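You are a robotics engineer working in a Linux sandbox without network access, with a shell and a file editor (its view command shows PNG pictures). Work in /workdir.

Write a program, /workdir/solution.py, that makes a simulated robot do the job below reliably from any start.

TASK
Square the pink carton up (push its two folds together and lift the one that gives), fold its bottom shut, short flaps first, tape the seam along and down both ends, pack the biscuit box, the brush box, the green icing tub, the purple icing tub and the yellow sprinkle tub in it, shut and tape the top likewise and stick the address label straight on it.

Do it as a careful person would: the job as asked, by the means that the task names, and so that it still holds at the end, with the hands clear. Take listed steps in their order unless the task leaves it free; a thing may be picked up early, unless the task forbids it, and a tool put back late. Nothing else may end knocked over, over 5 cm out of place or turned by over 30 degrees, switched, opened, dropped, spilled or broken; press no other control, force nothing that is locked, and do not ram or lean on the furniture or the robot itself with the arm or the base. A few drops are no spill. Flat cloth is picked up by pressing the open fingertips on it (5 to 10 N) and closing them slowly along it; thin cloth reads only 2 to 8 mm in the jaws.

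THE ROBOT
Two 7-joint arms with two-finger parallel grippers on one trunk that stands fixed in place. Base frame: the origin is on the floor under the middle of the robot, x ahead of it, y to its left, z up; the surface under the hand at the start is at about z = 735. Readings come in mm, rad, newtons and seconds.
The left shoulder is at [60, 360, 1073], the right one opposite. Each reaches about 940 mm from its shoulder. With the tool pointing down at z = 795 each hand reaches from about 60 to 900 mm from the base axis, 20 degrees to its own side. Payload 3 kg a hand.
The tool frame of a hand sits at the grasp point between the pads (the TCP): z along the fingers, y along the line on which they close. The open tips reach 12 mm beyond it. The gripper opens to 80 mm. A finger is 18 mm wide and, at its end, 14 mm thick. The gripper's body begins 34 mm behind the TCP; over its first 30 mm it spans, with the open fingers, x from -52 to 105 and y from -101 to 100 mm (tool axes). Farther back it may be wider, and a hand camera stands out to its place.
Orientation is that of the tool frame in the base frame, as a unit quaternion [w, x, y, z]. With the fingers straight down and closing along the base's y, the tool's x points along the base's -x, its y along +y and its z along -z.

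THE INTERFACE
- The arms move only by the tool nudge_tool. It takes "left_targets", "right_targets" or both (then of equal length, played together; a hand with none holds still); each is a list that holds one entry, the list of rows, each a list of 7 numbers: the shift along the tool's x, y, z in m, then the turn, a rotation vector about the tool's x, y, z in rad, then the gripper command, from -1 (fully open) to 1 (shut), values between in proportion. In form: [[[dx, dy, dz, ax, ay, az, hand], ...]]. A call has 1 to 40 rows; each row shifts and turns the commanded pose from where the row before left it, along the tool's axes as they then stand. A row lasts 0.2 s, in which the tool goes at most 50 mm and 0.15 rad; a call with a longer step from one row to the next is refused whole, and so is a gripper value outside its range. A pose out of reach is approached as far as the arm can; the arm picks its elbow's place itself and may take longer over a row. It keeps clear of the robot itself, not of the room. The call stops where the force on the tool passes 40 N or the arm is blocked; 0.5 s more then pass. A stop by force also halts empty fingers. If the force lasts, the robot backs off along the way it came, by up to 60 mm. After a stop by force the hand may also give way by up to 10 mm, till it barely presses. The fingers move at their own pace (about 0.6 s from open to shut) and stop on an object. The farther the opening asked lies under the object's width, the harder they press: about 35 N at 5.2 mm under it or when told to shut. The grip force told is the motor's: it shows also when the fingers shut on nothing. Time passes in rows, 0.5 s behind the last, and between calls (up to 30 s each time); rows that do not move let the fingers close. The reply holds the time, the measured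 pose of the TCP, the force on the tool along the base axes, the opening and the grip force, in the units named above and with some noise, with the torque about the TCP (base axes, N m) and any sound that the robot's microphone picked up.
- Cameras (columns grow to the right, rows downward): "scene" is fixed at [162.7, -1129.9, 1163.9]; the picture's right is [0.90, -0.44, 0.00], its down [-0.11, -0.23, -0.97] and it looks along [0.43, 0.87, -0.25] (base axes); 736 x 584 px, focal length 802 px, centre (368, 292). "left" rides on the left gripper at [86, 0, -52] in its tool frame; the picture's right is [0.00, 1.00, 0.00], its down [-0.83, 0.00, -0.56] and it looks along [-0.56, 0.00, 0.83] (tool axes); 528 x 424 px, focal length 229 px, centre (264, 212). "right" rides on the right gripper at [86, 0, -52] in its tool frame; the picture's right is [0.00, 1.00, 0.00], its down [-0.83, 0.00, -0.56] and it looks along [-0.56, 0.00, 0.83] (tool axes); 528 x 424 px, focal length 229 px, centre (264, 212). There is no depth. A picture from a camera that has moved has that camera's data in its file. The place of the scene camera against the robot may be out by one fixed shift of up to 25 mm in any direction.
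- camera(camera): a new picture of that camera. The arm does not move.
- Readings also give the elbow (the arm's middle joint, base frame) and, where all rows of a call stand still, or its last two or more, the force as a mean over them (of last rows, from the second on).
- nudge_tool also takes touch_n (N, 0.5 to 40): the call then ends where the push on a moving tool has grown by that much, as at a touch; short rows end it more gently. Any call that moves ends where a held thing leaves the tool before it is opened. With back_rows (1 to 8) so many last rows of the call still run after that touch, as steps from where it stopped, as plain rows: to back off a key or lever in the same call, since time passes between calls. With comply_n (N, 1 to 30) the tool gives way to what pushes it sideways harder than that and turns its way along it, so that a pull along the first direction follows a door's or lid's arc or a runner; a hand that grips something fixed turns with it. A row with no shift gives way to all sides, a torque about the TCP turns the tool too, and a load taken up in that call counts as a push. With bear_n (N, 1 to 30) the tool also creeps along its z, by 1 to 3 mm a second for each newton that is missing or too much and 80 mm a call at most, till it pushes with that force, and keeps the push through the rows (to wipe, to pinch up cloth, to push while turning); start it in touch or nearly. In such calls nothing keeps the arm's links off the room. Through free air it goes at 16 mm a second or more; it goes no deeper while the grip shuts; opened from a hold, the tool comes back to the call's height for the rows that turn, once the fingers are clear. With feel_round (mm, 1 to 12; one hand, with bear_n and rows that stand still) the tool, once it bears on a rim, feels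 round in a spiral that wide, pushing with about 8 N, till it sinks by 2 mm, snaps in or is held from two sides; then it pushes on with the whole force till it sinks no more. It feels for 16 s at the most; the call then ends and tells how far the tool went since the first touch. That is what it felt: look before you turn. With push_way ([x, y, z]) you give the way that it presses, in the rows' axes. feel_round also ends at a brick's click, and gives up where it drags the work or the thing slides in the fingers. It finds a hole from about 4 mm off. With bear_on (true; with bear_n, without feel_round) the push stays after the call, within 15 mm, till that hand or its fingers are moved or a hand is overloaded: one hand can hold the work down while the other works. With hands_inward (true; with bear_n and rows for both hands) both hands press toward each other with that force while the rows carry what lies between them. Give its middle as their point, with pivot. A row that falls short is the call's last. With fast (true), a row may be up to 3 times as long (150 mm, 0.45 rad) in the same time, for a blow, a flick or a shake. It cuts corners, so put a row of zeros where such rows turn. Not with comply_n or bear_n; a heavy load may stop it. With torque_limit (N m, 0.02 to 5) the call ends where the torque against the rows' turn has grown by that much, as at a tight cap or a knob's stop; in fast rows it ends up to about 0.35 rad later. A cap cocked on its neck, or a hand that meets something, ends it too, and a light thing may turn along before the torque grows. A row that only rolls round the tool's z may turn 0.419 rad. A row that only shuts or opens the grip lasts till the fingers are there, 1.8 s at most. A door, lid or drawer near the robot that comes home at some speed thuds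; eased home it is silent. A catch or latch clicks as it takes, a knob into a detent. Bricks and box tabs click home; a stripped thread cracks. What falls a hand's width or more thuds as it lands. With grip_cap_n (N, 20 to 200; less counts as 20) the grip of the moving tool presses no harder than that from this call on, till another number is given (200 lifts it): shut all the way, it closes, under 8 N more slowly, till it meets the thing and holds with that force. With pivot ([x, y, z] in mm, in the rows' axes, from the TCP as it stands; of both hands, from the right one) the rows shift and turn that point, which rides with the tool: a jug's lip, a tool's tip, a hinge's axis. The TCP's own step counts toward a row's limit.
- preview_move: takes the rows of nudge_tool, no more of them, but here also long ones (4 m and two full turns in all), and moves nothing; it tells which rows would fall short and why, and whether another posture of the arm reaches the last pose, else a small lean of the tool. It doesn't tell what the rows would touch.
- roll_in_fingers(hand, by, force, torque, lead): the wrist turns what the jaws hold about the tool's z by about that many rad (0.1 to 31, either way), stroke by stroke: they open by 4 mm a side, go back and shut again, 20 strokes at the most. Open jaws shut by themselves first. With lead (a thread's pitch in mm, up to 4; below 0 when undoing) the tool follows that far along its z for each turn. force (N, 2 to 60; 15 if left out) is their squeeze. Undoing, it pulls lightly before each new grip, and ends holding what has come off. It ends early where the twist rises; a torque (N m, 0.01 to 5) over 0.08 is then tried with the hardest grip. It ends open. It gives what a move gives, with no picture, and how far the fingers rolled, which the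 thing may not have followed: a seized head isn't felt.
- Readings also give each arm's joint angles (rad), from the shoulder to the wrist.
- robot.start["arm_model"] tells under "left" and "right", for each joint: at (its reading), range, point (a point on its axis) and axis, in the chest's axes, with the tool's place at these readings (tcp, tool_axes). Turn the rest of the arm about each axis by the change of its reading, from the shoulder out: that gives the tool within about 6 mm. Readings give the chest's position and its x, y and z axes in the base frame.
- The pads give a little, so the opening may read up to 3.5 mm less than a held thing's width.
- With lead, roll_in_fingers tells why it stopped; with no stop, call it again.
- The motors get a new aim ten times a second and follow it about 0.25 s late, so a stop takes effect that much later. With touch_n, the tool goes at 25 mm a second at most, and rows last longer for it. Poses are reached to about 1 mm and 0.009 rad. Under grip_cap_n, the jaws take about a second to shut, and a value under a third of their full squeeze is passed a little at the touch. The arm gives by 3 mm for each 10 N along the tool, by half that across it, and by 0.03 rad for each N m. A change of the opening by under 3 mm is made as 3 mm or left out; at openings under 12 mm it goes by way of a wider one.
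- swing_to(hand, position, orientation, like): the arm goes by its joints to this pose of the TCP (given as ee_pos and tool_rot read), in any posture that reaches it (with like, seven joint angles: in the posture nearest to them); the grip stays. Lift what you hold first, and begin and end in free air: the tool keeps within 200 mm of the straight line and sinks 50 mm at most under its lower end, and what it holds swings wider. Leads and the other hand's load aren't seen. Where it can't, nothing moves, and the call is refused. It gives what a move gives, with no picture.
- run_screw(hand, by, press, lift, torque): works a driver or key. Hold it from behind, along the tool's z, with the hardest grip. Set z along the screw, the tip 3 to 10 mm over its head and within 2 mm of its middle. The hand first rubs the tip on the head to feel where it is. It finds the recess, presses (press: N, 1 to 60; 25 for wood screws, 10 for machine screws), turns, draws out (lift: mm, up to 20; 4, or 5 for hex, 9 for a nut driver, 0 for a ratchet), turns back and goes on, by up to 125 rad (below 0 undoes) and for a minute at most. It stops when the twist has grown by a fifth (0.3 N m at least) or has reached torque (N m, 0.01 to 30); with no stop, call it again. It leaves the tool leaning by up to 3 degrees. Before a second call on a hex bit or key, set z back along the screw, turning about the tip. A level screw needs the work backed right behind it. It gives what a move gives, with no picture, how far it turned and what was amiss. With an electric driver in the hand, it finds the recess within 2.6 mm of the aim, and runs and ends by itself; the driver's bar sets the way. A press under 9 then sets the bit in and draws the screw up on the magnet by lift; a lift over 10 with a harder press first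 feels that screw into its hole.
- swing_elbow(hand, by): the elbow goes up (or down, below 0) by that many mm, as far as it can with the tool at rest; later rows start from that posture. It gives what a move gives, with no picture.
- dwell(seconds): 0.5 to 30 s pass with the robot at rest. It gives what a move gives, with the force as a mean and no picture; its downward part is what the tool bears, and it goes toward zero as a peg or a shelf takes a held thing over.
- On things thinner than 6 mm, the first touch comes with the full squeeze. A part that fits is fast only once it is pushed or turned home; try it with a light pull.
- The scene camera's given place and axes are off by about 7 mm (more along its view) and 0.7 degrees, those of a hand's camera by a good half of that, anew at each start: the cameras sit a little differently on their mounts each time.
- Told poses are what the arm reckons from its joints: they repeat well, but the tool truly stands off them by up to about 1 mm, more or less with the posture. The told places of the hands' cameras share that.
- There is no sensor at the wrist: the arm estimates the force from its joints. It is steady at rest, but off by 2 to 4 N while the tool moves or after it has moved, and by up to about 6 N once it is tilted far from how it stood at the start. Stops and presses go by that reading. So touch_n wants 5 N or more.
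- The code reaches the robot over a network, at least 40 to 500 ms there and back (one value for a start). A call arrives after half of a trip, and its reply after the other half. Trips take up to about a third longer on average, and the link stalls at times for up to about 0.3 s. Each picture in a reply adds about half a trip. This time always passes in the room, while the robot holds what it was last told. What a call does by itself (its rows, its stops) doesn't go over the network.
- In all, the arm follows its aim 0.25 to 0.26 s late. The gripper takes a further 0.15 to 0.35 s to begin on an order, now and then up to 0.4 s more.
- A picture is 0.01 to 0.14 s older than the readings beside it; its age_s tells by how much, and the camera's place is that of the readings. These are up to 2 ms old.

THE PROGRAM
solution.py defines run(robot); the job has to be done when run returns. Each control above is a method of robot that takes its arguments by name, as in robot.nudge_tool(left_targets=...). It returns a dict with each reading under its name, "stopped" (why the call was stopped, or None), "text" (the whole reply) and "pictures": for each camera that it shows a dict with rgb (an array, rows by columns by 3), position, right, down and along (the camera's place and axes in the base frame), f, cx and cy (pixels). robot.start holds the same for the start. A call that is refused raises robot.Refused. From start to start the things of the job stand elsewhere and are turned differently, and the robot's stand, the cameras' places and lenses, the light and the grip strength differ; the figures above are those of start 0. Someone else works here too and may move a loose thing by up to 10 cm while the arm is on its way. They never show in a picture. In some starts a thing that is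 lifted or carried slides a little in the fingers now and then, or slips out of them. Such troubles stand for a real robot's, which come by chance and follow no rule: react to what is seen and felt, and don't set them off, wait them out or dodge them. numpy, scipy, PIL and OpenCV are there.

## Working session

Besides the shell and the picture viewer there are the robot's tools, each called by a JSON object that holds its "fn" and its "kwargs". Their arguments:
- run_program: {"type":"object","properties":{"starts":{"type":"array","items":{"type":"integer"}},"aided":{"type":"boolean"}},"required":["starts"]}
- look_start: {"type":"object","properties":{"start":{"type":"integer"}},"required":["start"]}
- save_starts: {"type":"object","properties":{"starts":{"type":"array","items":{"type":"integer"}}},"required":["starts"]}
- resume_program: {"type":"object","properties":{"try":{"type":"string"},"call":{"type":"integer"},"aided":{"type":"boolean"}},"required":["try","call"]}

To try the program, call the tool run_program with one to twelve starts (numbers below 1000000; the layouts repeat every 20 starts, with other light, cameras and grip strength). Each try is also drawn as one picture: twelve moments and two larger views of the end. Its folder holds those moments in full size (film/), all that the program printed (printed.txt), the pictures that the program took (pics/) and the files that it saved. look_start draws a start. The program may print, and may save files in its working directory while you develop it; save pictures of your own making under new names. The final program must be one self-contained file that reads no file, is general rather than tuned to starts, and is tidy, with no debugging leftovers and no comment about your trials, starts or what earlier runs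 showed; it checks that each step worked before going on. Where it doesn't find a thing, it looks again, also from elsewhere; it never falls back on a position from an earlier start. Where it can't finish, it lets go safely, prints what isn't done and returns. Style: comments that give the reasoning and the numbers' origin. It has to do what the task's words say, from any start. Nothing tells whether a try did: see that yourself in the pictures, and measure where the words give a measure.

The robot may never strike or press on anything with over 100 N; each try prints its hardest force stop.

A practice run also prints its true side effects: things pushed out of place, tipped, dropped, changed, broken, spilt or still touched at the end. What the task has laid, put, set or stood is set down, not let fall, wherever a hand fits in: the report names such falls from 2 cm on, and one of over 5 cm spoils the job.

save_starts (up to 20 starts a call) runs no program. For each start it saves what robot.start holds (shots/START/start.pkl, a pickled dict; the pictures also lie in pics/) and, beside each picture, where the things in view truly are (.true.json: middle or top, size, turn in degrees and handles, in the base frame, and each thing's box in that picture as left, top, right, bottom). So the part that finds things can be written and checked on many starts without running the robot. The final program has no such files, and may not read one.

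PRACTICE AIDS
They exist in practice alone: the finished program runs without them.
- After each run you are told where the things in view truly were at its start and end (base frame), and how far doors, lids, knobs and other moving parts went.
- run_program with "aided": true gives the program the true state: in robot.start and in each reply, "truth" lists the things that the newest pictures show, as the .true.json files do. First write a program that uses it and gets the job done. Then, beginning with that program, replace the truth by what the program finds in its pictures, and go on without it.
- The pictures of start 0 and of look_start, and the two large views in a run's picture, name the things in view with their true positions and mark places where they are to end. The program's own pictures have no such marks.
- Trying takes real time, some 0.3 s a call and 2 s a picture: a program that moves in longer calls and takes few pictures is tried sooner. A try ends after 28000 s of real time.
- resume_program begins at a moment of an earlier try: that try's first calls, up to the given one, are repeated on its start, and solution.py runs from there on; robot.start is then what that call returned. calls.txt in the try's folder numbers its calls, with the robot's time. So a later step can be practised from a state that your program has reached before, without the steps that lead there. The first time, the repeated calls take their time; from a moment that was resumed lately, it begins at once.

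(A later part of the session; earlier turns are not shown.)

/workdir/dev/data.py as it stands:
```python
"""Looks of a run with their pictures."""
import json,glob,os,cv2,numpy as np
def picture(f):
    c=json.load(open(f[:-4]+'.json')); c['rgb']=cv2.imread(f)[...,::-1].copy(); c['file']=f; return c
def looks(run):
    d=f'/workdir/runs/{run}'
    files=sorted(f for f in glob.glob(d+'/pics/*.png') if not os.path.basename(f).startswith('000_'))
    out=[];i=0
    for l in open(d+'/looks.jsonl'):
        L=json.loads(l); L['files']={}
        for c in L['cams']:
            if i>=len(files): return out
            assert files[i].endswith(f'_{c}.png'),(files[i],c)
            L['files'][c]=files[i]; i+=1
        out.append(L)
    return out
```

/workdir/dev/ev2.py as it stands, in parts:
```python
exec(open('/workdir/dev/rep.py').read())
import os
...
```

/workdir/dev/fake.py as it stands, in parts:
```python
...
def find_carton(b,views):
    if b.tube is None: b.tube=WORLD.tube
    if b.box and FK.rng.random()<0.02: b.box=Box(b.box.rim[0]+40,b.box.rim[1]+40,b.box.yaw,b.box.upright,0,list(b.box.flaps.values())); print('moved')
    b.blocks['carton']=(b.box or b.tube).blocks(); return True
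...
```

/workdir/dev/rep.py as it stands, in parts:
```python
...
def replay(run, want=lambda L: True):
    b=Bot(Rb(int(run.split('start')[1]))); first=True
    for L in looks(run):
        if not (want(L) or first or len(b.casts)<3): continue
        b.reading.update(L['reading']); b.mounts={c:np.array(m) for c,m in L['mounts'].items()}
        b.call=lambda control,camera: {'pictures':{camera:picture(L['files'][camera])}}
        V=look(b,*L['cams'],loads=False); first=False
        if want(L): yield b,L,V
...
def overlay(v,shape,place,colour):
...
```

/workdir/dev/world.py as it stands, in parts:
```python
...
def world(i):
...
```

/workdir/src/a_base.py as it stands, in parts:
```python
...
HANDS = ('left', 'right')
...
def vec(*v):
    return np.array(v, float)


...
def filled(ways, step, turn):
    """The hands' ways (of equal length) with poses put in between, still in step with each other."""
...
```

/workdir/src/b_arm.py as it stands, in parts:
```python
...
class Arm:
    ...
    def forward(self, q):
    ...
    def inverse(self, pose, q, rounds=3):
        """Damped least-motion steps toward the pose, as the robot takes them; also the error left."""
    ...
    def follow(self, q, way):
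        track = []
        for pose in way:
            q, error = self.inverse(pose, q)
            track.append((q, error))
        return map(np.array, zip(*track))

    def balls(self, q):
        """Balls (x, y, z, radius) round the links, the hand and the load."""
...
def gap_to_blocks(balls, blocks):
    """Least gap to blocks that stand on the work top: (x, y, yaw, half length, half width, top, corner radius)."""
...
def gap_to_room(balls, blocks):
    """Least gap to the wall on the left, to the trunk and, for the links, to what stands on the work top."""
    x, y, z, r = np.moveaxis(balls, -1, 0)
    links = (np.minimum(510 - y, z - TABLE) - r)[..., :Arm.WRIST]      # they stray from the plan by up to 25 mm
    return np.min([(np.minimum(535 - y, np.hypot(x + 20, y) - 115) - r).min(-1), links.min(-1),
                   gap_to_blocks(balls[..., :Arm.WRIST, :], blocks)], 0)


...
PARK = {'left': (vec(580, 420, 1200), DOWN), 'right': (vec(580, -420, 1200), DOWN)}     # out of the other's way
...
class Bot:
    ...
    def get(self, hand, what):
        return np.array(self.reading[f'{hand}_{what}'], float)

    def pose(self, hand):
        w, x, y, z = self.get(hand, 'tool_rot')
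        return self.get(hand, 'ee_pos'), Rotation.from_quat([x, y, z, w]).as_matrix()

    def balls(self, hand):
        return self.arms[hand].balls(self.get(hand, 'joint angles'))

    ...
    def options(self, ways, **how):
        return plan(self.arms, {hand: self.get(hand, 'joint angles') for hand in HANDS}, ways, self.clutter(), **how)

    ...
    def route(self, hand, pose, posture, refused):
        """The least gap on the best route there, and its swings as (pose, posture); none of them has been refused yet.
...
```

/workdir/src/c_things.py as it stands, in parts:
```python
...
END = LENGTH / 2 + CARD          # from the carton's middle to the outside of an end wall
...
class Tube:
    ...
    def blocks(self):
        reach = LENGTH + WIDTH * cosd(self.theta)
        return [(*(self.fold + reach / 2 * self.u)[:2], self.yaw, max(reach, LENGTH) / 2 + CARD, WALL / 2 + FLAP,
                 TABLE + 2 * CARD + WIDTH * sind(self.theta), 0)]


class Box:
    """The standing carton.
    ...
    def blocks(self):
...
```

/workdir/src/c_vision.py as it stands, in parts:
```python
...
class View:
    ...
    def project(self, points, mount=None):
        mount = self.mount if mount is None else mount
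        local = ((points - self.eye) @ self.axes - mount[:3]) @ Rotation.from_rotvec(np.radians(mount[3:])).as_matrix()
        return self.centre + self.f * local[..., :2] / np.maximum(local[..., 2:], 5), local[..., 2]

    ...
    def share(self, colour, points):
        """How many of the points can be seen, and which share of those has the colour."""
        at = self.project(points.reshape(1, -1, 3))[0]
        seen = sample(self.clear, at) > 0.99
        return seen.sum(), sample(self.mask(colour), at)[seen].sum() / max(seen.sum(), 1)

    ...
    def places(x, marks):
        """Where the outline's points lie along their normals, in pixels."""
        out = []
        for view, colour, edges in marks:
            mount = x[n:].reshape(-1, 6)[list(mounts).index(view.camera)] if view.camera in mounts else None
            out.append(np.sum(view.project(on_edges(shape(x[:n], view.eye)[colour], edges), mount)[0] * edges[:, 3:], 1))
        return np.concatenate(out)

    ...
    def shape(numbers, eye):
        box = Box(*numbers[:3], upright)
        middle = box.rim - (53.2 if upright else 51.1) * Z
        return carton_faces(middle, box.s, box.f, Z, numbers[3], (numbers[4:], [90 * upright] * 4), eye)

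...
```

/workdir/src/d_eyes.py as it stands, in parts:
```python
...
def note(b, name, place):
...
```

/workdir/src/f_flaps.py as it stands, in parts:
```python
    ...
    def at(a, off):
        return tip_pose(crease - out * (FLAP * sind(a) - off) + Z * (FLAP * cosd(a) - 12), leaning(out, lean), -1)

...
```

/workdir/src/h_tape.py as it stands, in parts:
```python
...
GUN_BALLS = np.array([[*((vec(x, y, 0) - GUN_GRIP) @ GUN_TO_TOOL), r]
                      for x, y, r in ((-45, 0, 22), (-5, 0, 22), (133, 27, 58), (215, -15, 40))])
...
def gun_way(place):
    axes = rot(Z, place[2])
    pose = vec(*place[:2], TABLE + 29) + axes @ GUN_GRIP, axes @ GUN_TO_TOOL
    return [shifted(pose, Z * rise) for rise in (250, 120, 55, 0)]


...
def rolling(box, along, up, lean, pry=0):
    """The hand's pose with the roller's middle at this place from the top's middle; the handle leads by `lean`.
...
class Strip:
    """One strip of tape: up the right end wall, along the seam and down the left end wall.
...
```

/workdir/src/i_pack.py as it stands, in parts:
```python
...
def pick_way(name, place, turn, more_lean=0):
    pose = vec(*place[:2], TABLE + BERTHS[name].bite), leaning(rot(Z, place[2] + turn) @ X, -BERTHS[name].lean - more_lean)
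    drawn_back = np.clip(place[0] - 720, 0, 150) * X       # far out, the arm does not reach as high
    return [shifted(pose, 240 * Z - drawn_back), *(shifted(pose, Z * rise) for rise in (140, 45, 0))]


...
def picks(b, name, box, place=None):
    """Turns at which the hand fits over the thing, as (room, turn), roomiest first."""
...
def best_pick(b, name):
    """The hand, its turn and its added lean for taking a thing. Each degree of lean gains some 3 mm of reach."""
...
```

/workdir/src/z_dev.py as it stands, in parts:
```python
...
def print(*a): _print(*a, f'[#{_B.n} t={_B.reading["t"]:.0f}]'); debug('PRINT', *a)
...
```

View /tmp/o.png

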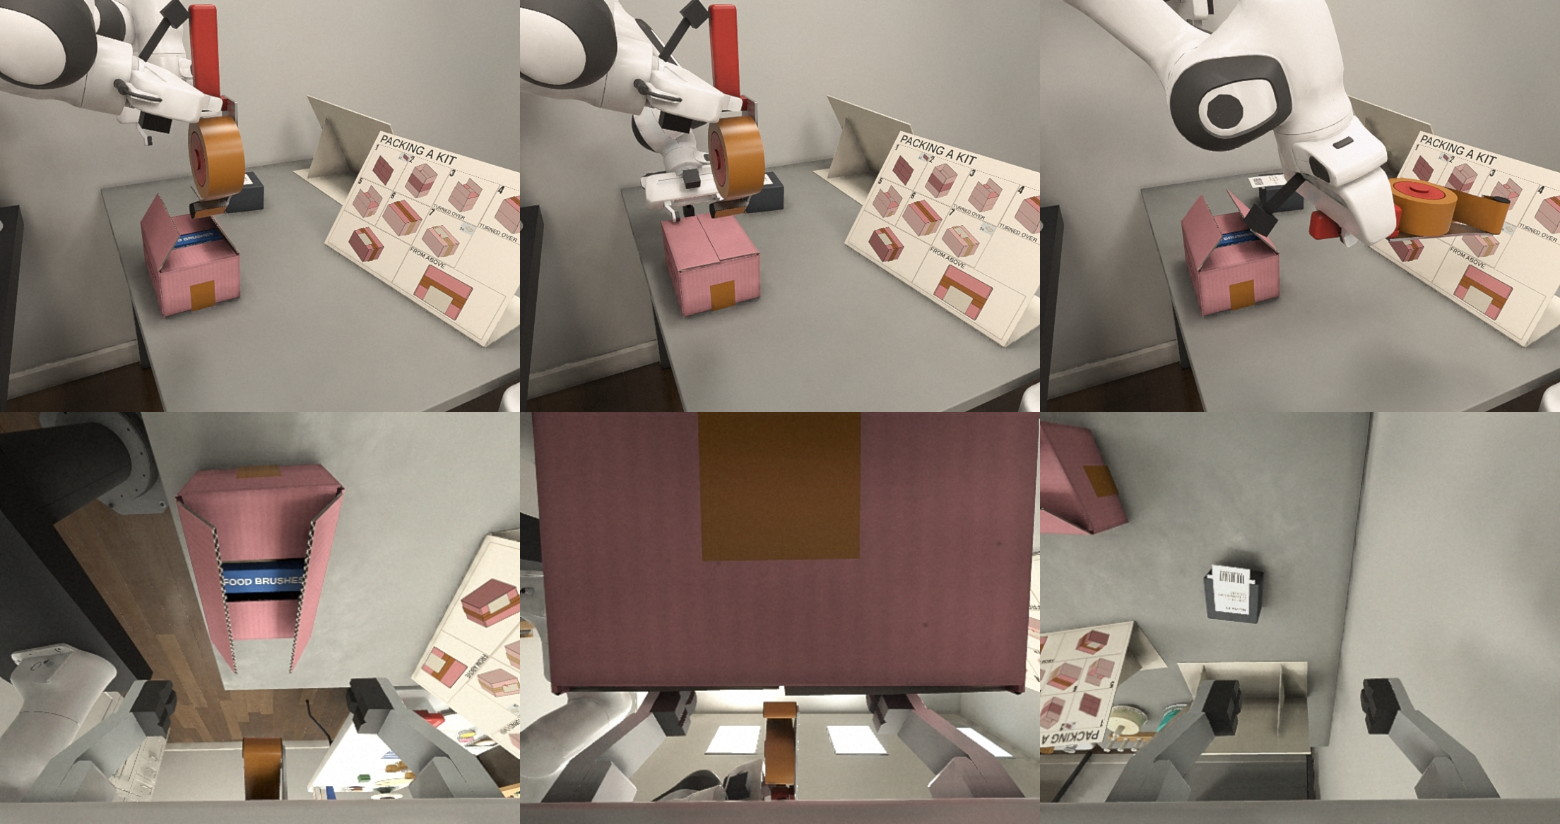

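```bash
cd /workdir; cat src/i_pack.py
```

```text
# ---------------------------------------------------------------- packing

# The short flaps are bent far into the carton to make them stay, which leaves the goods only the middle 60 mm
# of its length: three tubs on the floor, the biscuit box across them and the brush box on top. The hand is
# nearly as long as the opening, so it dips in tilted and leans its camera clear of the rim.
# `bite` is the TCP's height as a thing is taken and `depth` as it is let go, both above the work top: taken by its
# top, a thing hangs as deep into the carton as can be.
Berth = namedtuple('Berth', 'along across bite depth tilt lean')
BERTHS = dict(zip(GOODS, (Berth(-14, 36, 37, 61, 14, 20), Berth(-14, -36, 37, 61, 14, 20), Berth(18, 0, 37, 61, 14, 14),
                          Berth(0, 0, 32, 75, 0, 14), Berth(0, 0, 15, 93, 0, 0))))


def pick_way(name, place, turn, more_lean=0):
    pose = vec(*place[:2], TABLE + BERTHS[name].bite), leaning(rot(Z, place[2] + turn) @ X, -BERTHS[name].lean - more_lean)
    drawn_back = np.clip(place[0] - 720, 0, 150) * X       # far out, the arm does not reach as high
    return [shifted(pose, 240 * Z - drawn_back), *(shifted(pose, Z * rise) for rise in (140, 45, 0))]


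def stow_way(name, box, side):
    berth = BERTHS[name]
    R = rot(np.cross(box.s * (np.sign(berth.along) or 1), Z), berth.tilt) @ leaning(box.f * side, -berth.lean)
    return [(box.foot(up) + berth.along * box.s + berth.across * box.f, R) for up in (265, 165, berth.depth)]


def stow_side(b, name, hand):
    """To which side of the carton the hand's camera is best turned, as (score, side)."""
    sides = [np.sign(BERTHS[name].across)] if BERTHS[name].across else (-1, 1)
    return max((b.score({hand: stow_way(name, b.box, side)}, alone=True), side) for side in sides)


def picks(b, name, box, place=None):
    """Turns at which the hand fits over the thing, as (room, turn), roomiest first."""
    length, width, _, _ = GOODS[name]
    place, blocks = b.places[name] if place is None else place, b.clutter(name)
    if box:                                                # with its splayed flaps
        blocks += [(*box.rim[:2], box.yaw, along, across, box.rim[2] + 35, 0) for along, across in ((END + 72, 78), (END, 78 + 72))]
    return sorted(((min(gap_to_blocks(hand_balls(pick_way(name, place, turn)[3:], width + 18), blocks), 15), turn)
                   for turn in range(0, 360, 15 if length == width else 180)), reverse=True)


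def draw_out(b, name):
    """Slides a box clear where something tall beside it leaves no room for the hand's body.

    For that the fingers stand in line with the box, so that the body is no wider than it.
    """
    length, width, height, _ = GOODS[name]
    blocks = b.clutter(name) + b.blocks['carton']

    def way_for(place, turn):
        pose = vec(*place[:2], TABLE + height + TIP), rot(Z, place[2] + turn) @ DOWN
        return [shifted(pose, Z * rise) for rise in (220, 0)]

    def merit(move, turn):
        here, there = b.places[name], b.places[name] + move
        room = min(gap_to_blocks(hand_balls(way_for(here, turn)[1:] + way_for(there, turn)[1:], 60), blocks),
                   gap_to_blocks(outline(cuboid(there, length, width, 9, 9)[[0, 2, 6, 4]]), blocks))
        return (min(room, 8) + picks(b, name, None, there)[0][0] + picks(b, name, b.box, there)[0][0] / 4
                - np.linalg.norm(move) / 12)

    moves = [vec(dx, dy, 0) for dx in range(-60, 21, 20) for dy in range(-60, 61, 20)]
    move, turn = max(((move, turn) for move in moves for turn in (90, -90)), key=lambda choice: merit(*choice))
    hand = max(HANDS, key=lambda hand: b.score({hand: way_for(b.places[name], turn)}, alone=True))
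    b.park(other(hand))
    b.ready({hand: way_for(b.places[name], turn)}, 60)
    start = close_in(b, hand, name, lambda place: way_for(place, turn))[1]
    b.drag(hand, start, shifted(start, move))
    note(b, name, b.places[name] + move)
    if not find(b, name, look(b, hand)):
        raise Trouble(f'the {name} is not seen')


def make_way(b):
    """Slides the carton away from the next of the goods where the hand does not fit between."""
    waiting = [name for name in GOODS if name not in b.packed]

    def merit(box):
        passed = [Box(x, y, 90, True) for x, y in ((box.rim[0], b.box.rim[1]), box.rim[:2])]
        if min(gap_to_blocks(footprint(at), b.clutter()) for at in passed) < 8:
            return -np.inf
        rooms = [min(picks(b, name, box)[0][0], 10) for name in waiting]
        return 2 * rooms[0] + sum(rooms) - np.abs(box.rim - b.box.rim).sum() / 25

    if picks(b, waiting[0], b.box)[0][0] < 8:
        x, y, _ = b.box.rim
        xs = [x, *np.arange(x - 25, max(b.edge + 70, 320), -25)]
        shove(b, max((Box(x, y + dy, 90, True) for x in xs for dy in range(-100, 101, 25)), key=merit))


def best_pick(b, name):
    """The hand, its turn and its added lean for taking a thing. Each degree of lean gains some 3 mm of reach."""
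    choices, turns = [], picks(b, name, b.box)
    for hand in HANDS:
        stowing = stow_side(b, name, hand)[0]
        for (room, turn), more_lean in product(turns, (0, 8, 16) if b.places[name][0] > 750 else (0,)):
            way = pick_way(name, b.places[name], turn, more_lean)
            if room >= min(turns[0][0] - 3, 8) and (options := b.options({hand: way}, alone=True)):
                ease = min(options[0][0], stowing, 0.3)
                swing = np.abs(options[0][1][hand] - b.get(hand, 'joint angles')).max()
                # The leaflet leans back right behind the goods, so the hand should reach little past them.
                past = (hand_balls(way[3:], GOODS[name][1] + 18) - np.r_[way[3][0], 0]) @ vec(1, 0, -0.5, 1)
                merit = ease + 3 * min(ease - 0.1, 0) + room / 30 - swing / 50 - past.max() / 250 - more_lean / 35
                choices.append((merit, hand, turn, more_lean))
    if not choices:
        raise Trouble(f'the {name} is out of reach')
    return max(choices)[1:]


def fetch(b, name):
    length, width, height, _ = GOODS[name]
    for _ in range(3):
        if length > width and picks(b, name, None)[0][0] < 5:
            draw_out(b, name)
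    make_way(b)
    hand, *how = best_pick(b, name)
    # The label's free end hides what stands under it, and would stick to it: that is come at, and drawn out, at a slant.
    overhung = gap_to_blocks(vec(*b.places[name][:2], TABLE, width / 2)[None], b.blocks['label']) < 0
    back = overhung * rot(Z, b.places['label'][2]) @ -X

    def way_for(place):
        return [shifted(pose, back * by) for pose, by in zip(pick_way(name, place, *how), (150, 120, 85, 0))]

    b.park(other(hand))
    b.ready({hand: way_for(b.places[name])}, width + 18)
    way = close_in(b, hand, name, way_for)
    b.move(hand, way[2])
    if b.move(hand, way[3], step=5, touch_n=8) and b.aim[hand][0][2] > way[3][0][2] + 3:
        raise Trouble(f'the hand meets something above the {name}')
    radius = 0.65 * max(width, height)
    b.take(hand, name, width, np.array([[x * (length - width), 0, BERTHS[name].bite - height / 2, radius] for x in (-0.5, 0, 0.5)]))
    b.move(hand, *way[2::-1], step=25)


def stow(b, hand):
    name = b.held[hand].name
    width, side = GOODS[name][1], stow_side(b, name, hand)[1]
    b.check_hold(hand)
    b.ready({hand: stow_way(name, b.box, side)})
    way = stow_way(name, see_carton(b), side)
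    b.move(hand, *way[:2])
    b.check_hold(hand)
    b.move(hand, shifted(way[2], 50 * Z), step=15)
    if b.move(hand, way[2], step=5, touch_n=7) and b.aim[hand][0][2] > way[2][0][2] + 24:
        raise Trouble(f'the {name} does not go in')
    b.let_go(hand, width + 8)
    b.move(hand, way[1], step=15)
    b.move(hand, way[0])


def lies_inside(b, name, views):
    """Whether a good part of the thing's top is seen in the carton; walls and shade may hide the rest."""
    length, width, height, colour = GOODS[name]
    berth = BERTHS[name]
    level = b.box.foot(min(berth.depth - berth.bite, 6 if length == width else 99) + height)
    points = level + grid(np.arange(-96, 97, 4), np.arange(-68, 69, 4), 0) @ rot(Z, b.box.yaw).T
    return max(np.prod(view.share(colour, points)) for view in views) * 4 * 4 > 0.15 * length * width


def pack(b, name):
    if not b.held:
        # What has slipped out of the hand and is not seen on the work top may have dropped in.
        if name not in b.blocks or b.box.surrounds(b.places[name]):
            b.home()
            if lies_inside(b, name, look(b, *HANDS)):
                b.blocks.pop(name, None)
                return b.packed.append(name)
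        fetch(b, name)
    hand, = b.held
    stow(b, hand)
    if not lies_inside(b, name, look(b, hand)):
        raise Trouble(f'the {name} is not seen in the carton')
    b.packed.append(name)


def shut_top(b):
    if max(b.box.flaps.values()) < -30:
        shove(b, work_place(b, True))
    shut(b)
```

```bash
cd /workdir; cat > /tmp/a20.py <<'EOF'
exec(open('/workdir/dev/rep.py').read())
ims=[]
for b,L,V in replay('084_start156', lambda L: L['kind']=='taped' and L['n']<260):
    b.box=Box(509,-25,92,False,-2,[92,92,90,90]); b.lessons=9; find_carton(b,V); box=b.box
    seam, down = box.top + np.arange(-100, 101, 5)[:, None] * box.s, box.top - np.arange(5, 35, 3)[:, None] * Z
    print(L['n'],[[(v.share('orange',p)[0],round(v.share('orange',p)[1],2)) for v in V] for p in (seam,down-END*box.s,down+END*box.s)])
    row=[]
    for v in V:
        im=overlay(v,None,None,'orange'); im=im[:,:im.shape[1]//2].copy(); at=v.project(np.vstack([seam,down-END*box.s,down+END*box.s]))[0]
        for a in at: cv2.circle(im,tuple(map(int,a)),1,(0,255,0),-1)
        c=at.mean(0).astype(int); im=cv2.copyMakeBorder(im,120,120,120,120,0); row.append(cv2.resize(im[c[1]+20:c[1]+220,c[0]:c[0]+240],(480,400)))
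    ims.append(np.hstack(row))
cv2.imwrite('/tmp/o.png',np.vstack(ims))
EOF
python3 /tmp/a20.py
```

```text
196 [[(np.int64(41), np.float64(1.0)), (np.int64(26), np.float64(0.0)), (np.int64(32), np.float64(1.0))], [(np.int64(10), np.float64(1.0)), (np.int64(0), np.float32(0.0)), (np.int64(10), np.float64(1.0))], [(np.int64(10), np.float64(0.6)), (np.int64(10), np.float64(0.7)), (np.int64(0), np.float32(0.0))]]
216 [[(np.int64(41), np.float64(1.0)), (np.int64(25), np.float64(0.0)), (np.int64(32), np.float64(1.0))], [(np.int64(10), np.float64(1.0)), (np.int64(0), np.float32(0.0)), (np.int64(10), np.float64(1.0))], [(np.int64(10), np.float64(0.6)), (np.int64(10), np.float64(0.7)), (np.int64(0), np.float32(0.0))]]
```

View /tmp/o.png

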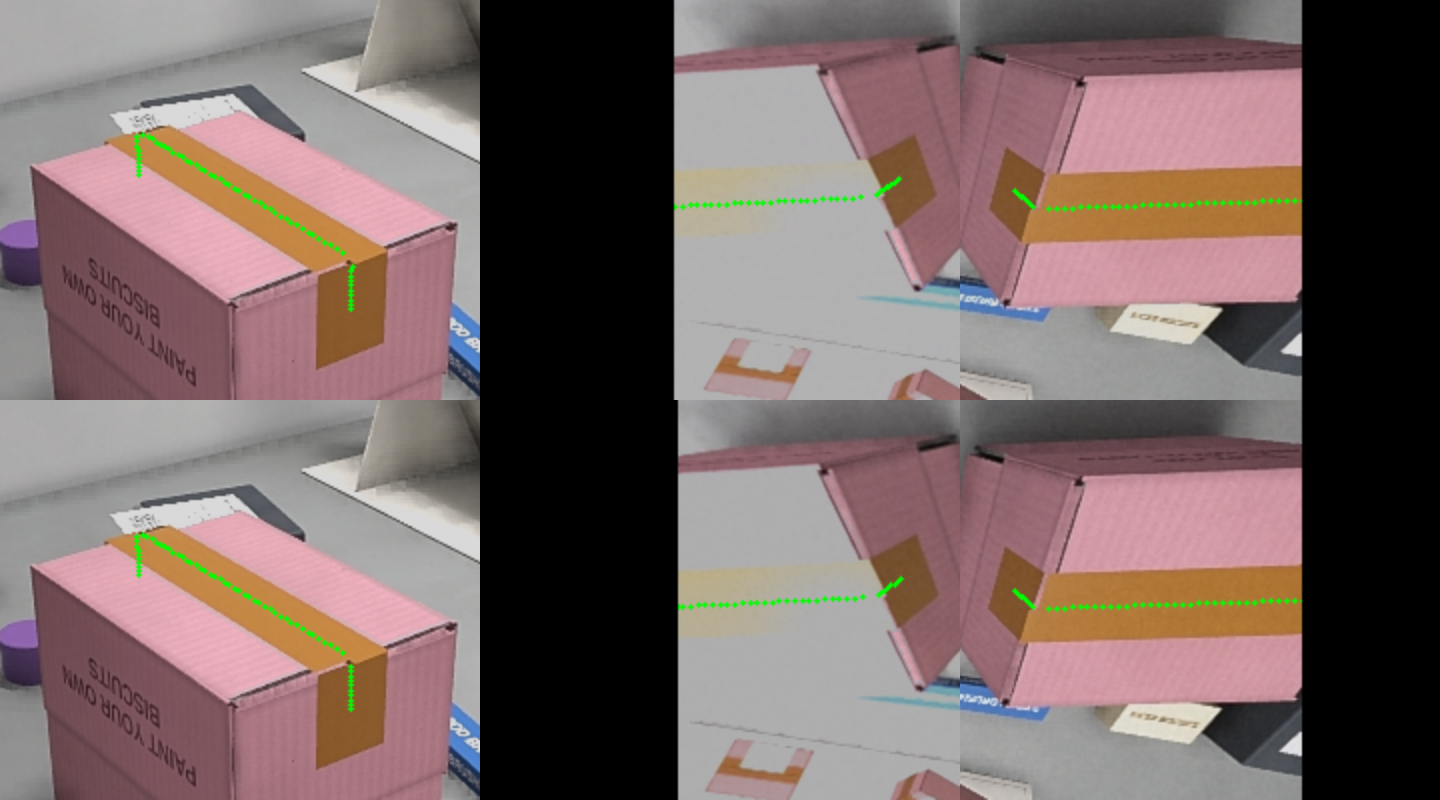

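```bash
cd /workdir; cat > /tmp/a21.py <<'EOF'
exec(open('/workdir/dev/rep.py').read())
np.set_printoptions(precision=2)
LL=looks('084_start143'); L=[L for L in LL if L['n']==320][0]; L2=[L for L in LL if L['n']==334][0]
b=world(3); b.reading.update(L['reading']); b.aim={h:b.pose(h) for h in HANDS}
b.box=Box(484,-32,88,True,2,[-74,-75,-70,-71]); b.blocks['carton']=b.box.blocks(); note(b,'purple icing tub',vec(644,398,0)); b.blocks.pop('green icing tub')
name='purple icing tub'; hand,*how=best_pick(b,name); print(hand,how, picks(b,name,b.box), L2['reading']['left_joint angles'])
for room,turn in picks(b,name,b.box):
    way=pick_way(name,b.places[name],turn,0); o=b.options({hand:way},alone=True)
    if o and room>5:
        g,r=b.route(hand,way[0],o[0][1][hand],[]); print(room,turn,round(o[0][0],2),o[0][1][hand],round(g),len(r))
way=pick_way(name,b.places[name],*how); o=b.options({hand:way},alone=True); arm=b.arms[hand]
B=arm.balls(np.linspace(b.get(hand,'joint angles'),o[0][1][hand],12)); k=(B[...,1]+B[...,3]); print(k.max(1).round(),k.argmax(1))
EOF
python3 /tmp/a21.py
```

```text
left [330, 0] [(15, 345), (15, 330), (15, 315), (15, 300), (15, 285), (15, 270), (15, 255), (15, 240), (15, 90), (15, 0), (np.float64(14.283290632086192), 150), (np.float64(11.646829417230759), 165), (np.float64(10.300771604636392), 75), (np.float64(9.397138554725075), 120), (np.float64(3.243480342815456), 15), (np.float64(2.940487857928624), 105), (np.float64(1.961262886445506), 135), (np.float64(-1.0650736601674566), 180), (np.float64(-1.624013162004303), 225), (np.float64(-1.624013162004303), 30), (np.float64(-7.681118924523574), 210), (np.float64(-9.839999371533622), 60), (np.float64(-11.200577175123044), 195), (np.float64(-11.200577175123044), 45)] [1.278, 1.005, -1.655, 2.135, 1.4, 1.276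, 1.717]
15 345 0.0 [-0.38  0.06  0.31  2.27  0.2   0.49 -3.64] 25 1
15 330 0.3 [ 1.27  1.05 -1.67  2.13  1.43  1.32  1.7 ] -46 2
15 315 0.3 [ 0.96  0.2  -1.1   2.16  0.67  0.78  1.78] 25 1
15 300 0.2 [-0.01  0.12 -0.12  2.12  0.47  0.82  1.65] 25 1
15 285 0.12 [ 0.01  0.16 -0.16  2.04  0.46  0.95  1.41] 25 1
15 270 0.09 [ 0.02  0.21 -0.19  1.97  0.44  1.08  1.18] 25 1
15 255 0.12 [-0.13  0.25 -0.03  1.89  0.35  1.18  0.99] 25 1
15 240 0.2 [ 0.16  0.31 -0.35  1.81  0.38  1.3   0.72] 25 1
15 90 0.54 [-0.05  0.18  0.07  2.01 -0.43  1.01 -1.3 ] 25 1
15 0 0.32 [-0.29  0.05  0.22  2.29  0.03  0.45 -3.23] 25 1
14.283290632086192 150 0.53 [ 0.04  0.34 -0.06  1.72 -0.16  1.38 -0.48] 25 1
11.646829417230759 165 0.4 [ 0.02  0.37 -0.06  1.68 -0.08  1.43 -0.28] 25 1
10.300771604636392 75 0.56 [-0.03  0.14  0.05  2.08 -0.45  0.88 -1.54] 25 1
9.397138554725075 120 0.62 [-0.07  0.27  0.1   1.85 -0.34  1.23 -0.87] 25 1
[431. 440. 441. 437. 462. 486. 509. 527. 538. 537. 520. 505.] [ 0  1  1  7  7  7  7  7  7  7  7 13]
```

```bash
cd /workdir; for r in runs/084*; do grep -A1 -E "route .* -|ready score -" $r/log.txt | grep -v "^--" | paste - - | cut -c1-120 | sed "s|^|${r: -3} |"; done | head -50; grep -c refused runs/084*/log.txt | tr '\n' ' '; grep -h -E "leant|thud" runs/084*/log.txt | sort | uniq -c | sort -rn | head -20
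```

```text
143    route left 2 -45	#323 592s ready<fetch L[ 480  301 1250] F[-2 -1  2] w65.5
143    route left 2 -48	#331 604s ready<fetch L[ 479  300 1250] F[-1 -1  3] w65.5
143    route left 2 -39	#343 622s ready<stow L[ 642  397 1123] F[-1 -1  2] w46.7
144    route left 2 -35	#481 821s ready<rest L[491  39 858] F[-2  0  9] w80.0
144    route left 1 -27	#483 828s ready<rest L[ 580  420 1199] F[0 0 0] w80.0
147    route left 1 -27	#491 924s ready<rest L[516  56 862] F[ 0 -2 12] w79.8
147    route left 1 -27	#536 1003s ready<rest L[ 580  420 1200] F[ 0 -2  1] w80.0
147    route left 1 -26	#594 1103s ready<rest L[521  55 861] F[ 2 -3 10] w80.0
166    route right 2 -174	#190 362s ready<put_gun_back R[ 448 -265 1261] F[ 0  0 -6] w21.9
166    route right 2 -49	#450 788s ready<rest L[ 480  300 1140] F[-2 -2 -1] w80.1
166    route right 2 -49	#451 793s ready<rest R[ 480 -300 1250] F[ 0 -1  0] w80.1
runs/084_start140/log.txt:1 runs/084_start142/log.txt:3 runs/084_start143/log.txt:1 runs/084_start144/log.txt:4 runs/084_start147/log.txt:8 runs/084_start151/log.txt:0 runs/084_start152/log.txt:1 runs/084_start153/log.txt:2 runs/084_start154/log.txt:4 runs/084_start155/log.txt:3 runs/084_start156/log.txt:3 runs/084_start166/log.txt:5       3    >> the left forearm leant on something, up to 36 N
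      2    >> the left forearm leant on something, up to 9 N
      2    >> the left forearm leant on something, up to 37 N
      2    >> the left forearm leant on something, up to 18 N
      2    >> the left forearm leant on something, up to 15 N
      1    >> the left wrist leant on something, up to 14 N
      1    >> the left forearm leant on something, up to 50 N
      1    >> the left forearm leant on something, up to 48 N
      1    >> the left forearm leant on something, up to 39 N
      1    >> the left forearm leant on something, up to 38 N
      1    >> the left forearm leant on something, up to 33 N
      1    >> the left forearm leant on something, up to 29 N
      1    >> the left forearm leant on something, up to 27 N
      1    >> heard: rip, thud
```

```bash
cd /workdir; grep -v "heard: rip$" runs/084_start166/log.txt | grep -B5 -A8 -E "route right 2 -174" | cut -c1-130;  echo; grep -v "heard: rip$" runs/084_start166/log.txt | grep -B5 -A4 -E "route right 2 -49" | cut -c1-130; grep -B2 -A1 "thud" runs/084*/log.txt | cut -c1-140; cat src/f_flaps.py
```

```text
#186 348s down_left_wall<lay R[ 423  217 1013] F[-1  0 -5] w22.2
#187 350s down_left_wall<lay L[ 542  -47 1029] F[-1 -1 -1] w80.1
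   ready score 0.1
#188 354s ready<rest L[ 580  420 1200] F[-1  0 -2] w80.1
#189 361s down_left_wall<lay R[ 447 -267 1224] F[ 0  0 -5] w21.9
   route right 2 -174
#190 362s ready<put_gun_back R[ 448 -265 1261] F[ 0  0 -6] w21.9
#191 370s ready<put_gun_back R[ 440 -415 1014] F[-1  0 -5] w21.9
   #193 held tape gun [ 2.2 -0.1 -0.5] 0.65/37 0.68/38 0.63/36 true [ 1.5  0.1 -0.8]
#194 374s put_gun_back<seal R[ 440 -417  792] F[ 0  0 -4] w21.9
#195 376s put_gun_back<seal R[ 440 -417  766] F[ 0  0 -3] w21.9
#196 379s jaws<let_go R[ 440 -418  766] F[0 0 0] w50.1
#197 382s put_gun_back<seal R[ 440 -417  883] F[-1  1  0] w50.1
#198 383s put_gun_back<seal R[ 439 -416 1014] F[ 0  0 -1] w50.1

#445 766s fold_long<shut L[557 -58 910] F[ 2 -1 -1] w80.1 R[ 335 -129  911] F[-4  0 -1] w80.1
#446 770s fold_long<shut L[496 -58 862] F[-1 -1  4] w80.1 R[ 396 -129  863] F[-2  2  4] w79.8
#447 771s fold_long<shut L[494 -58 858] F[ 4 -3  7] w79.8 R[ 399 -130  856] F[-6  1  7] w79.8
#448 780s dwell<fold_long
#449 784s fold_long<shut L[500 -56 999] F[-2  1 -1] w80.1 R[ 391 -131  999] F[ 0  0 -2] w80.1
   route right 2 -49
#450 788s ready<rest L[ 480  300 1140] F[-2 -2 -1] w80.1
   route right 2 -49
#451 793s ready<rest R[ 480 -300 1250] F[ 0 -1  0] w80.1
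#452 794s ready<rest R[ 480 -300 1141] F[-1  1  1] w80.1
   #455 carton [447. -93.  90.   1.  92.  92.  31.  36.] 0.80/385 err [ 0.8 -0.6 -0.2 -0.2] true [93. 94. 32. 36.] 
===== taping the top 455 793.9 cpu 39
runs/084_start143/log.txt-#509 893s jaws<hold_flaps L[517  34 853] F[ 0 -2 14] w55.9
runs/084_start143/log.txt-#510 896s up_right_wall<lay R[ 515 -222 1000] F[-1  0  5] w22.8
runs/084_start143/log.txt:   >> heard: rip, thud
runs/084_start143/log.txt-   >> stopped in row 11 (right hand): the force on the tool passed its limit at 40 N (the readings are from after 


# ---------------------------------------------------------------- folding flaps
# Card springs back by some 50 degrees at a flap's crease, so each flap is bent that far past where it is to stay.

def on_flap(crease, out, angle, radius, lean, edge=-1, off=0):
    """A fingertip's edge on a flap that is folded in by `angle`, `radius` from its crease and `off` above it."""
    point = crease - out * (radius * sind(angle) - off * cosd(angle)) + Z * (radius * cosd(angle) + off * sind(angle))
    return tip_pose(point, leaning(out, lean), edge)


def raising(crease, out, lean, angle):
    """The side of the fingers meets the edge of a flap that stands at `angle` and brings it upright."""
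    def at(a, off):
        return tip_pose(crease - out * (FLAP * sind(a) - off) + Z * (FLAP * cosd(a) - 12), leaning(out, lean), -1)

    return [at(angle, 16), *(at(a, 1) for a in np.linspace(angle, 0, 5)[:4])]


def from_above(hand, way, rise, out=np.zeros(3)):
    """The way with two poses put before it: one to swing to, clear of the other hand, and one right above it."""
    aside = Y * (60 if hand == 'left' else -60)
    return [shifted(way[0], Z * rise + out + aside), shifted(way[0], Z * rise), *way]


def long_sides(box):
    """Hand, flap, crease and way out for the long flaps.

    Each hand stands 38 mm to its own side, so that the arms pass each other. Its open fingers (47 mm to
    either side) still straddle the middle, so the two pushes do not spin the carton.
    """
    return [(hand, flap, box.rim + side * (WIDTH / 2 * box.f + 38 * box.s), side * box.f)
            for hand, flap, side in zip(HANDS, SIDES[2:], (1, -1))]


def short_sides(box):
    """The same for the short flaps, which hinge 3.5 mm lower."""
    return [(hand, hand, box.rim + out * LENGTH / 2 - 3.5 * Z, out) for hand, out in zip(HANDS, (box.s, -box.s))]


def begin(b, ways_for, jaws):
    """Brings the hands to the flaps, after a last look from above them. Returns the ways for the carton as seen."""
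    b.ready(ways_for(b.box), jaws)
    before = b.box
    if np.linalg.norm(see_carton(b).rim - before.rim) > 30:
        raise Trouble('the carton has been moved')
    ways = ways_for(b.box)
    b.go(part(ways, 1, 3), step=15)
    return ways


def splay(b, sides):
    """Bends two flaps out of the way. For packing they go farther, and are held there so that they stay low."""
    most, flaps = 118 if b.box.upright else 100, [flap for _, flap, _, _ in sides(b.box)]

    def ways_for(box):
        return {hand: from_above(hand, [on_flap(crease, out, a, 60, 12, 1) for a in
                                        (max(1.3 * box.flaps[flap], 0) + 8, *np.linspace(-10, -most, 10))], 60, 50 * out)
                for hand, flap, crease, out in sides(box)}

    if max(b.box.flaps[flap] for flap in flaps) < 65 - most:
        return
    ways = begin(b, ways_for, 80 if sides is long_sides else 0)
    b.box.flaps.update(dict.fromkeys(flaps, 49 - most))
    b.go(part(ways, 3), step=10)
    if b.box.upright:
        b.dwell(3)
    b.go({hand: [*way[:5:-1], shifted(way[6], 130 * Z)] for hand, way in ways.items()}, step=20)
    box = see_carton(b)
    if max(box.flaps[flap] for flap in flaps) > 65 - most:
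        raise Trouble('a flap does not stay out of the way')


def fold_short(b):
    def ways_for(box):
        ways = {}
        for hand, flap, crease, out in short_sides(box):
            way = raising(crease, out, 12, min(box.flaps[flap] - 4, 0))
            way += [on_flap(crease, out, a, r, 12, -1, 1) for a, r in ((0, 70), (15, 69), (30, 67), (45, 64), (60, 61), (77, 58))]
            # Past level, the tip's other edge takes over nearer the crease, and the hand comes upright to clear the rim.
            way += [on_flap(crease, out, a, r, lean, 1) for a, r, lean in
                    ((90, 40, 12), (105, 39, 10), (120, 39, 7), (132, 39, 4), (142, 40, 2), (151, 40, 0), (159, 39.5, 0))]
            ways[hand] = from_above(hand, way, 60)
        return ways

    ways = begin(b, ways_for, 50)
    b.go(part(ways, 3, 11), step=6)
    b.box.flaps.update({flap: max(b.box.flaps[flap], 45) for flap in HANDS})
    ways = ways_for(see_carton(b))                         # raising the flaps may have slid the light carton
    b.box.flaps.update(dict.fromkeys(HANDS, 92))
    b.go(part(ways, 11, 14), step=6)
    # A flap that comes down on the goods is bent no farther, but the other one is.
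    if b.go(part(ways, 14), step=6, touch_n=14 if b.box.upright else 30):
        free = min(HANDS, key=lambda hand: np.linalg.norm(b.get(hand, 'contact_force')))
        b.move(free, *(pose for pose in ways[free][14:] if pose[0][2] < b.aim[free][0][2]), step=6, touch_n=14)
    b.dwell(8)
    b.go({hand: [*(max(pose, b.aim[hand], key=lambda pose: pose[0][2]) for pose in way[18:12:-1]), shifted(way[13], 120 * Z)]
          for hand, way in ways.items()}, step=10)


def fold_long(b):
    """Presses the long flaps down on the short ones. They come up again to about 40 degrees till they are taped."""
    def ways_for(box):
        ways = {}
        for hand, flap, crease, out in long_sides(box):
            way = raising(crease, out, 0, min(box.flaps[flap] - 4, 0))
            way += [on_flap(crease, out, a, r, lean, -1, 2) for a, r, lean in
                    ((10, 56, 2), (20, 54, 5), (35, 50, 9), (50, 46, 13), (65, 42, 16), (74, 40, 16))]
            ways[hand] = from_above(hand, way + [on_flap(crease, out, 92, 25, 18, 1, 2)], 110)
        return ways

    ways = begin(b, ways_for, 80)
    b.go(part(ways, 3, 7), step=6)
    # The folds take a few newtons; much more means that a short flap stands proud and a long one jams on its edge.
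    if b.go(part(ways, 7, 13), step=5, touch_n=16):
        b.box.flaps.update(left=70, right=70, far=0, near=0)
        b.go({hand: [way[7], shifted(way[7], 120 * Z)] for hand, way in ways.items()}, step=10)
        raise Trouble('a long flap jams on a short one')
    b.go(part(ways, 13), step=5)
    b.dwell(8)
    b.box.flaps.update(far=40, near=40)
    b.go({hand: [*way[12:9:-1], shifted(way[10], 120 * Z)] for hand, way in ways.items()}, step=10)


def shut(b):
    def least(*flaps):
        return min(b.box.flaps[flap] for flap in flaps)

    recentre(b)
    if least('left', 'right') < 88:
        splay(b, long_sides)                               # upright, they would stand in the way of the hands' bodies
        fold_short(b)
    # Each pressing adds to the creases' set. The empty carton is light, so its flaps have to lie flatter to be caught.
    for _ in range(3):
        if least('far', 'near') < (27 if b.box.upright else 35):
            fold_long(b)
            b.home()
            see_carton(b)
    if least('far', 'near') < 22:
        raise Trouble('the flaps do not stay folded')


def open_out(b):
    recentre(b)
    splay(b, long_sides)
    splay(b, short_sides)
```

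```bash
cd /workdir; python3 - <<'EOF'
exec(open('/workdir/dev/rep.py').read())
np.set_printoptions(precision=2)
for run,lo,hi in (('084_start166',110,200),('084_start166',435,456),('084_start154',105,200)):
  for L in looks(run):
    if lo<L['n']<hi: print(run[-3:],L['n'],L['kind'],np.array(L['reading']['right_joint angles']),np.array(L['reading']['right_ee_pos']))
EOF
```

```text
166 111 close_in [ 1.4  -0.69 -1.95  2.71 -1.75  0.41  0.81] [ 439.4 -416.2  820. ]
166 125 see_carton [-0.2  -0.86  0.26  2.6  -2.24 -0.15 -0.73] [ 450.3 -244.5 1225.1]
166 130 hold_flaps [-0.2  -0.86  0.26  2.6  -2.24 -0.15 -0.73] [ 450.1 -244.4 1225.1]
166 134 see_held [ 0.16 -0.58  0.28  2.87 -2.4   0.47 -0.48] [ 447.2 -212.2 1046.9]
166 147 along_seam [ 0.09 -0.72  0.34  2.79 -2.14  0.28 -0.75] [ 445.1 -186.3 1115.2]
166 164 down_left_wall [ 0.65  0.78  0.83  1.76 -1.93  1.87 -2.2 ] [ 421.7  215.4 1010.1]
166 170 down_left_wall [ 0.66  0.78  0.83  1.75 -1.93  1.89 -2.2 ] [ 421.6  215.5 1009.7]
166 193 see_held [ 0.81 -0.99 -1.05  2.78 -0.99  0.92  0.32] [ 440.2 -415.2 1014. ]
166 443 see_carton [ 1.42 -1.05 -0.87  2.98 -0.81  1.16  1.3 ] [ 274.1 -188.4  968.4]
166 455 see_carton [ 0.26 -0.42 -0.1   2.33 -0.04  1.24  0.18] [ 479.9 -300.1 1140.9]
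154 118 see_carton [-0.13 -0.88  0.09  2.68 -2.09 -0.12 -1.  ] [ 446.  -279.2 1225. ]
154 123 hold_flaps [-0.13 -0.88  0.09  2.68 -2.09 -0.12 -1.  ] [ 445.8 -279.3 1225. ]
154 127 see_held [ 0.36 -0.62 -0.04  2.93 -2.47  0.53 -0.59] [ 447.3 -244.8 1047.7]
154 140 along_seam [ 0.28 -0.74  0.07  2.85 -2.18  0.37 -0.85] [ 445.2 -219.2 1115.8]
154 158 down_left_wall [ 0.73  0.62  0.66  1.85 -1.81  1.76 -2.13] [ 432.1  181.7 1010.1]
154 164 down_left_wall [ 0.73  0.62  0.66  1.85 -1.8   1.76 -2.13] [ 432.   181.7 1010.5]
154 191 see_held [ 0.83 -1.15 -1.06  2.82 -1.09  1.05  0.41] [ 422.2 -411.9 1013.8]
```

```bash
cd /workdir; cat > /tmp/a22.py <<'EOF'
exec(open('/workdir/dev/rep.py').read())
np.set_printoptions(precision=2)
LL={L['n']:L for L in looks('084_start166')}
b=world(6); b.reading.update(LL[170]['reading']); b.box=Box(438,-70,90,False,0,[92,92,90,90]); b.blocks['carton']=b.box.blocks(); b.blocks.pop('tape gun')
arm=b.arms['right']; arm.load=GUN_BALLS; S=Strip(b)
way=[b.pose('right')]+[rolling(b.box,*p) for p in ((130,-7,76),(120,-48,76),(120,-48,45),(160,-48,45),(160,45,35),(100,80,25),S.CLEAR)]
tr,_=arm.follow(b.get('right','joint angles')[None],filled({'right':way},20,.1)['right']); q=tr[-1,0]; print('clear',q)
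b.reading['right_joint angles']=q; b.aim['right']=way[-1]; b.reading['left_joint angles']=b.arms['left'].inverse(PARK['left'],b.arms['left'].zero[None],30)[0][0]
gw=gun_way(vec(386,-426,11))
for s,p in b.options({'right':gw})[:8]:
    g,r=b.route('right',gw[0],p['right'],[]); B=arm.balls(np.linspace(q,p['right'],14))
    print(round(s,2),p['right'],round(g),len(r),'room',gap_to_room(B,[]).min().round(),'z',arm.forward(np.linspace(q,p['right'],14))[0][:,2].min().round(),'blk',gap_to_blocks(B,b.blocks['carton']).min().round())
print(LL[111]['reading']['right_joint angles'], arm.zero)
EOF
python3 /tmp/a22.py; grep -A3 "^#10[5-9] " runs/084_start166/log.txt | head -8 | cut -c1-120
```

```text
clear [-0.05 -0.95 -0.03  2.81 -1.7  -0.06 -1.48]
0.22 [ 0.84 -1.05 -1.08  2.78 -1.05  0.97  0.36] 25 1 room 183.0 z 1014.0 blk 139.0
0.17 [ 0.71 -0.88 -0.97  2.8  -0.88  0.81  0.25] 25 1 room 183.0 z 1014.0 blk 139.0
0.14 [-0.53 -0.59  0.41  2.84  0.55  0.64 -0.76] 25 1 room 90.0 z 1014.0 blk 137.0
0.13 [-0.4  -0.57  0.27  2.85  0.43  0.61 -0.67] 25 1 room 115.0 z 1014.0 blk 135.0
0.12 [-0.29 -0.56  0.14  2.86  0.32  0.58 -0.59] 25 1 room 136.0 z 1014.0 blk 135.0
0.11 [-0.18 -0.56  0.01  2.86  0.2   0.57 -0.51] 25 1 room 157.0 z 1014.0 blk 134.0
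0.1 [-0.05 -0.56 -0.13  2.86  0.07  0.56 -0.42] 25 1 room 175.0 z 1014.0 blk 134.0
0.11 [ 0.47 -0.7  -0.74  2.84 -0.58  0.65  0.04] 25 1 room 183.0 z 1014.0 blk 137.0
[1.396, -0.688, -1.948, 2.709, -1.747, 0.405, 0.81] [ 0.28  0.24  0.09  1.95 -0.02  0.95  0.38]
#106 206s ready<take_gun R[ 480 -300 1140] F[-2  0  0] w50.1
#107 208s ready<take_gun R[ 440 -414 1013] F[0 2 0] w50.1
#108 210s close_in<take_gun R[ 440 -415  885] F[-1 -1  0] w50.1
   #109 find tape gun [ 384. -427.   11.] 0.83/127 err [-1.5 -1.6  0.2] 
#110 211s close_in<take_gun R[ 439 -416  820] F[1 2 1] w50.1
   #111 find tape gun [ 386. -426.   11.] 0.79/121 err [ 0.3 -1.4  0.2] 
```

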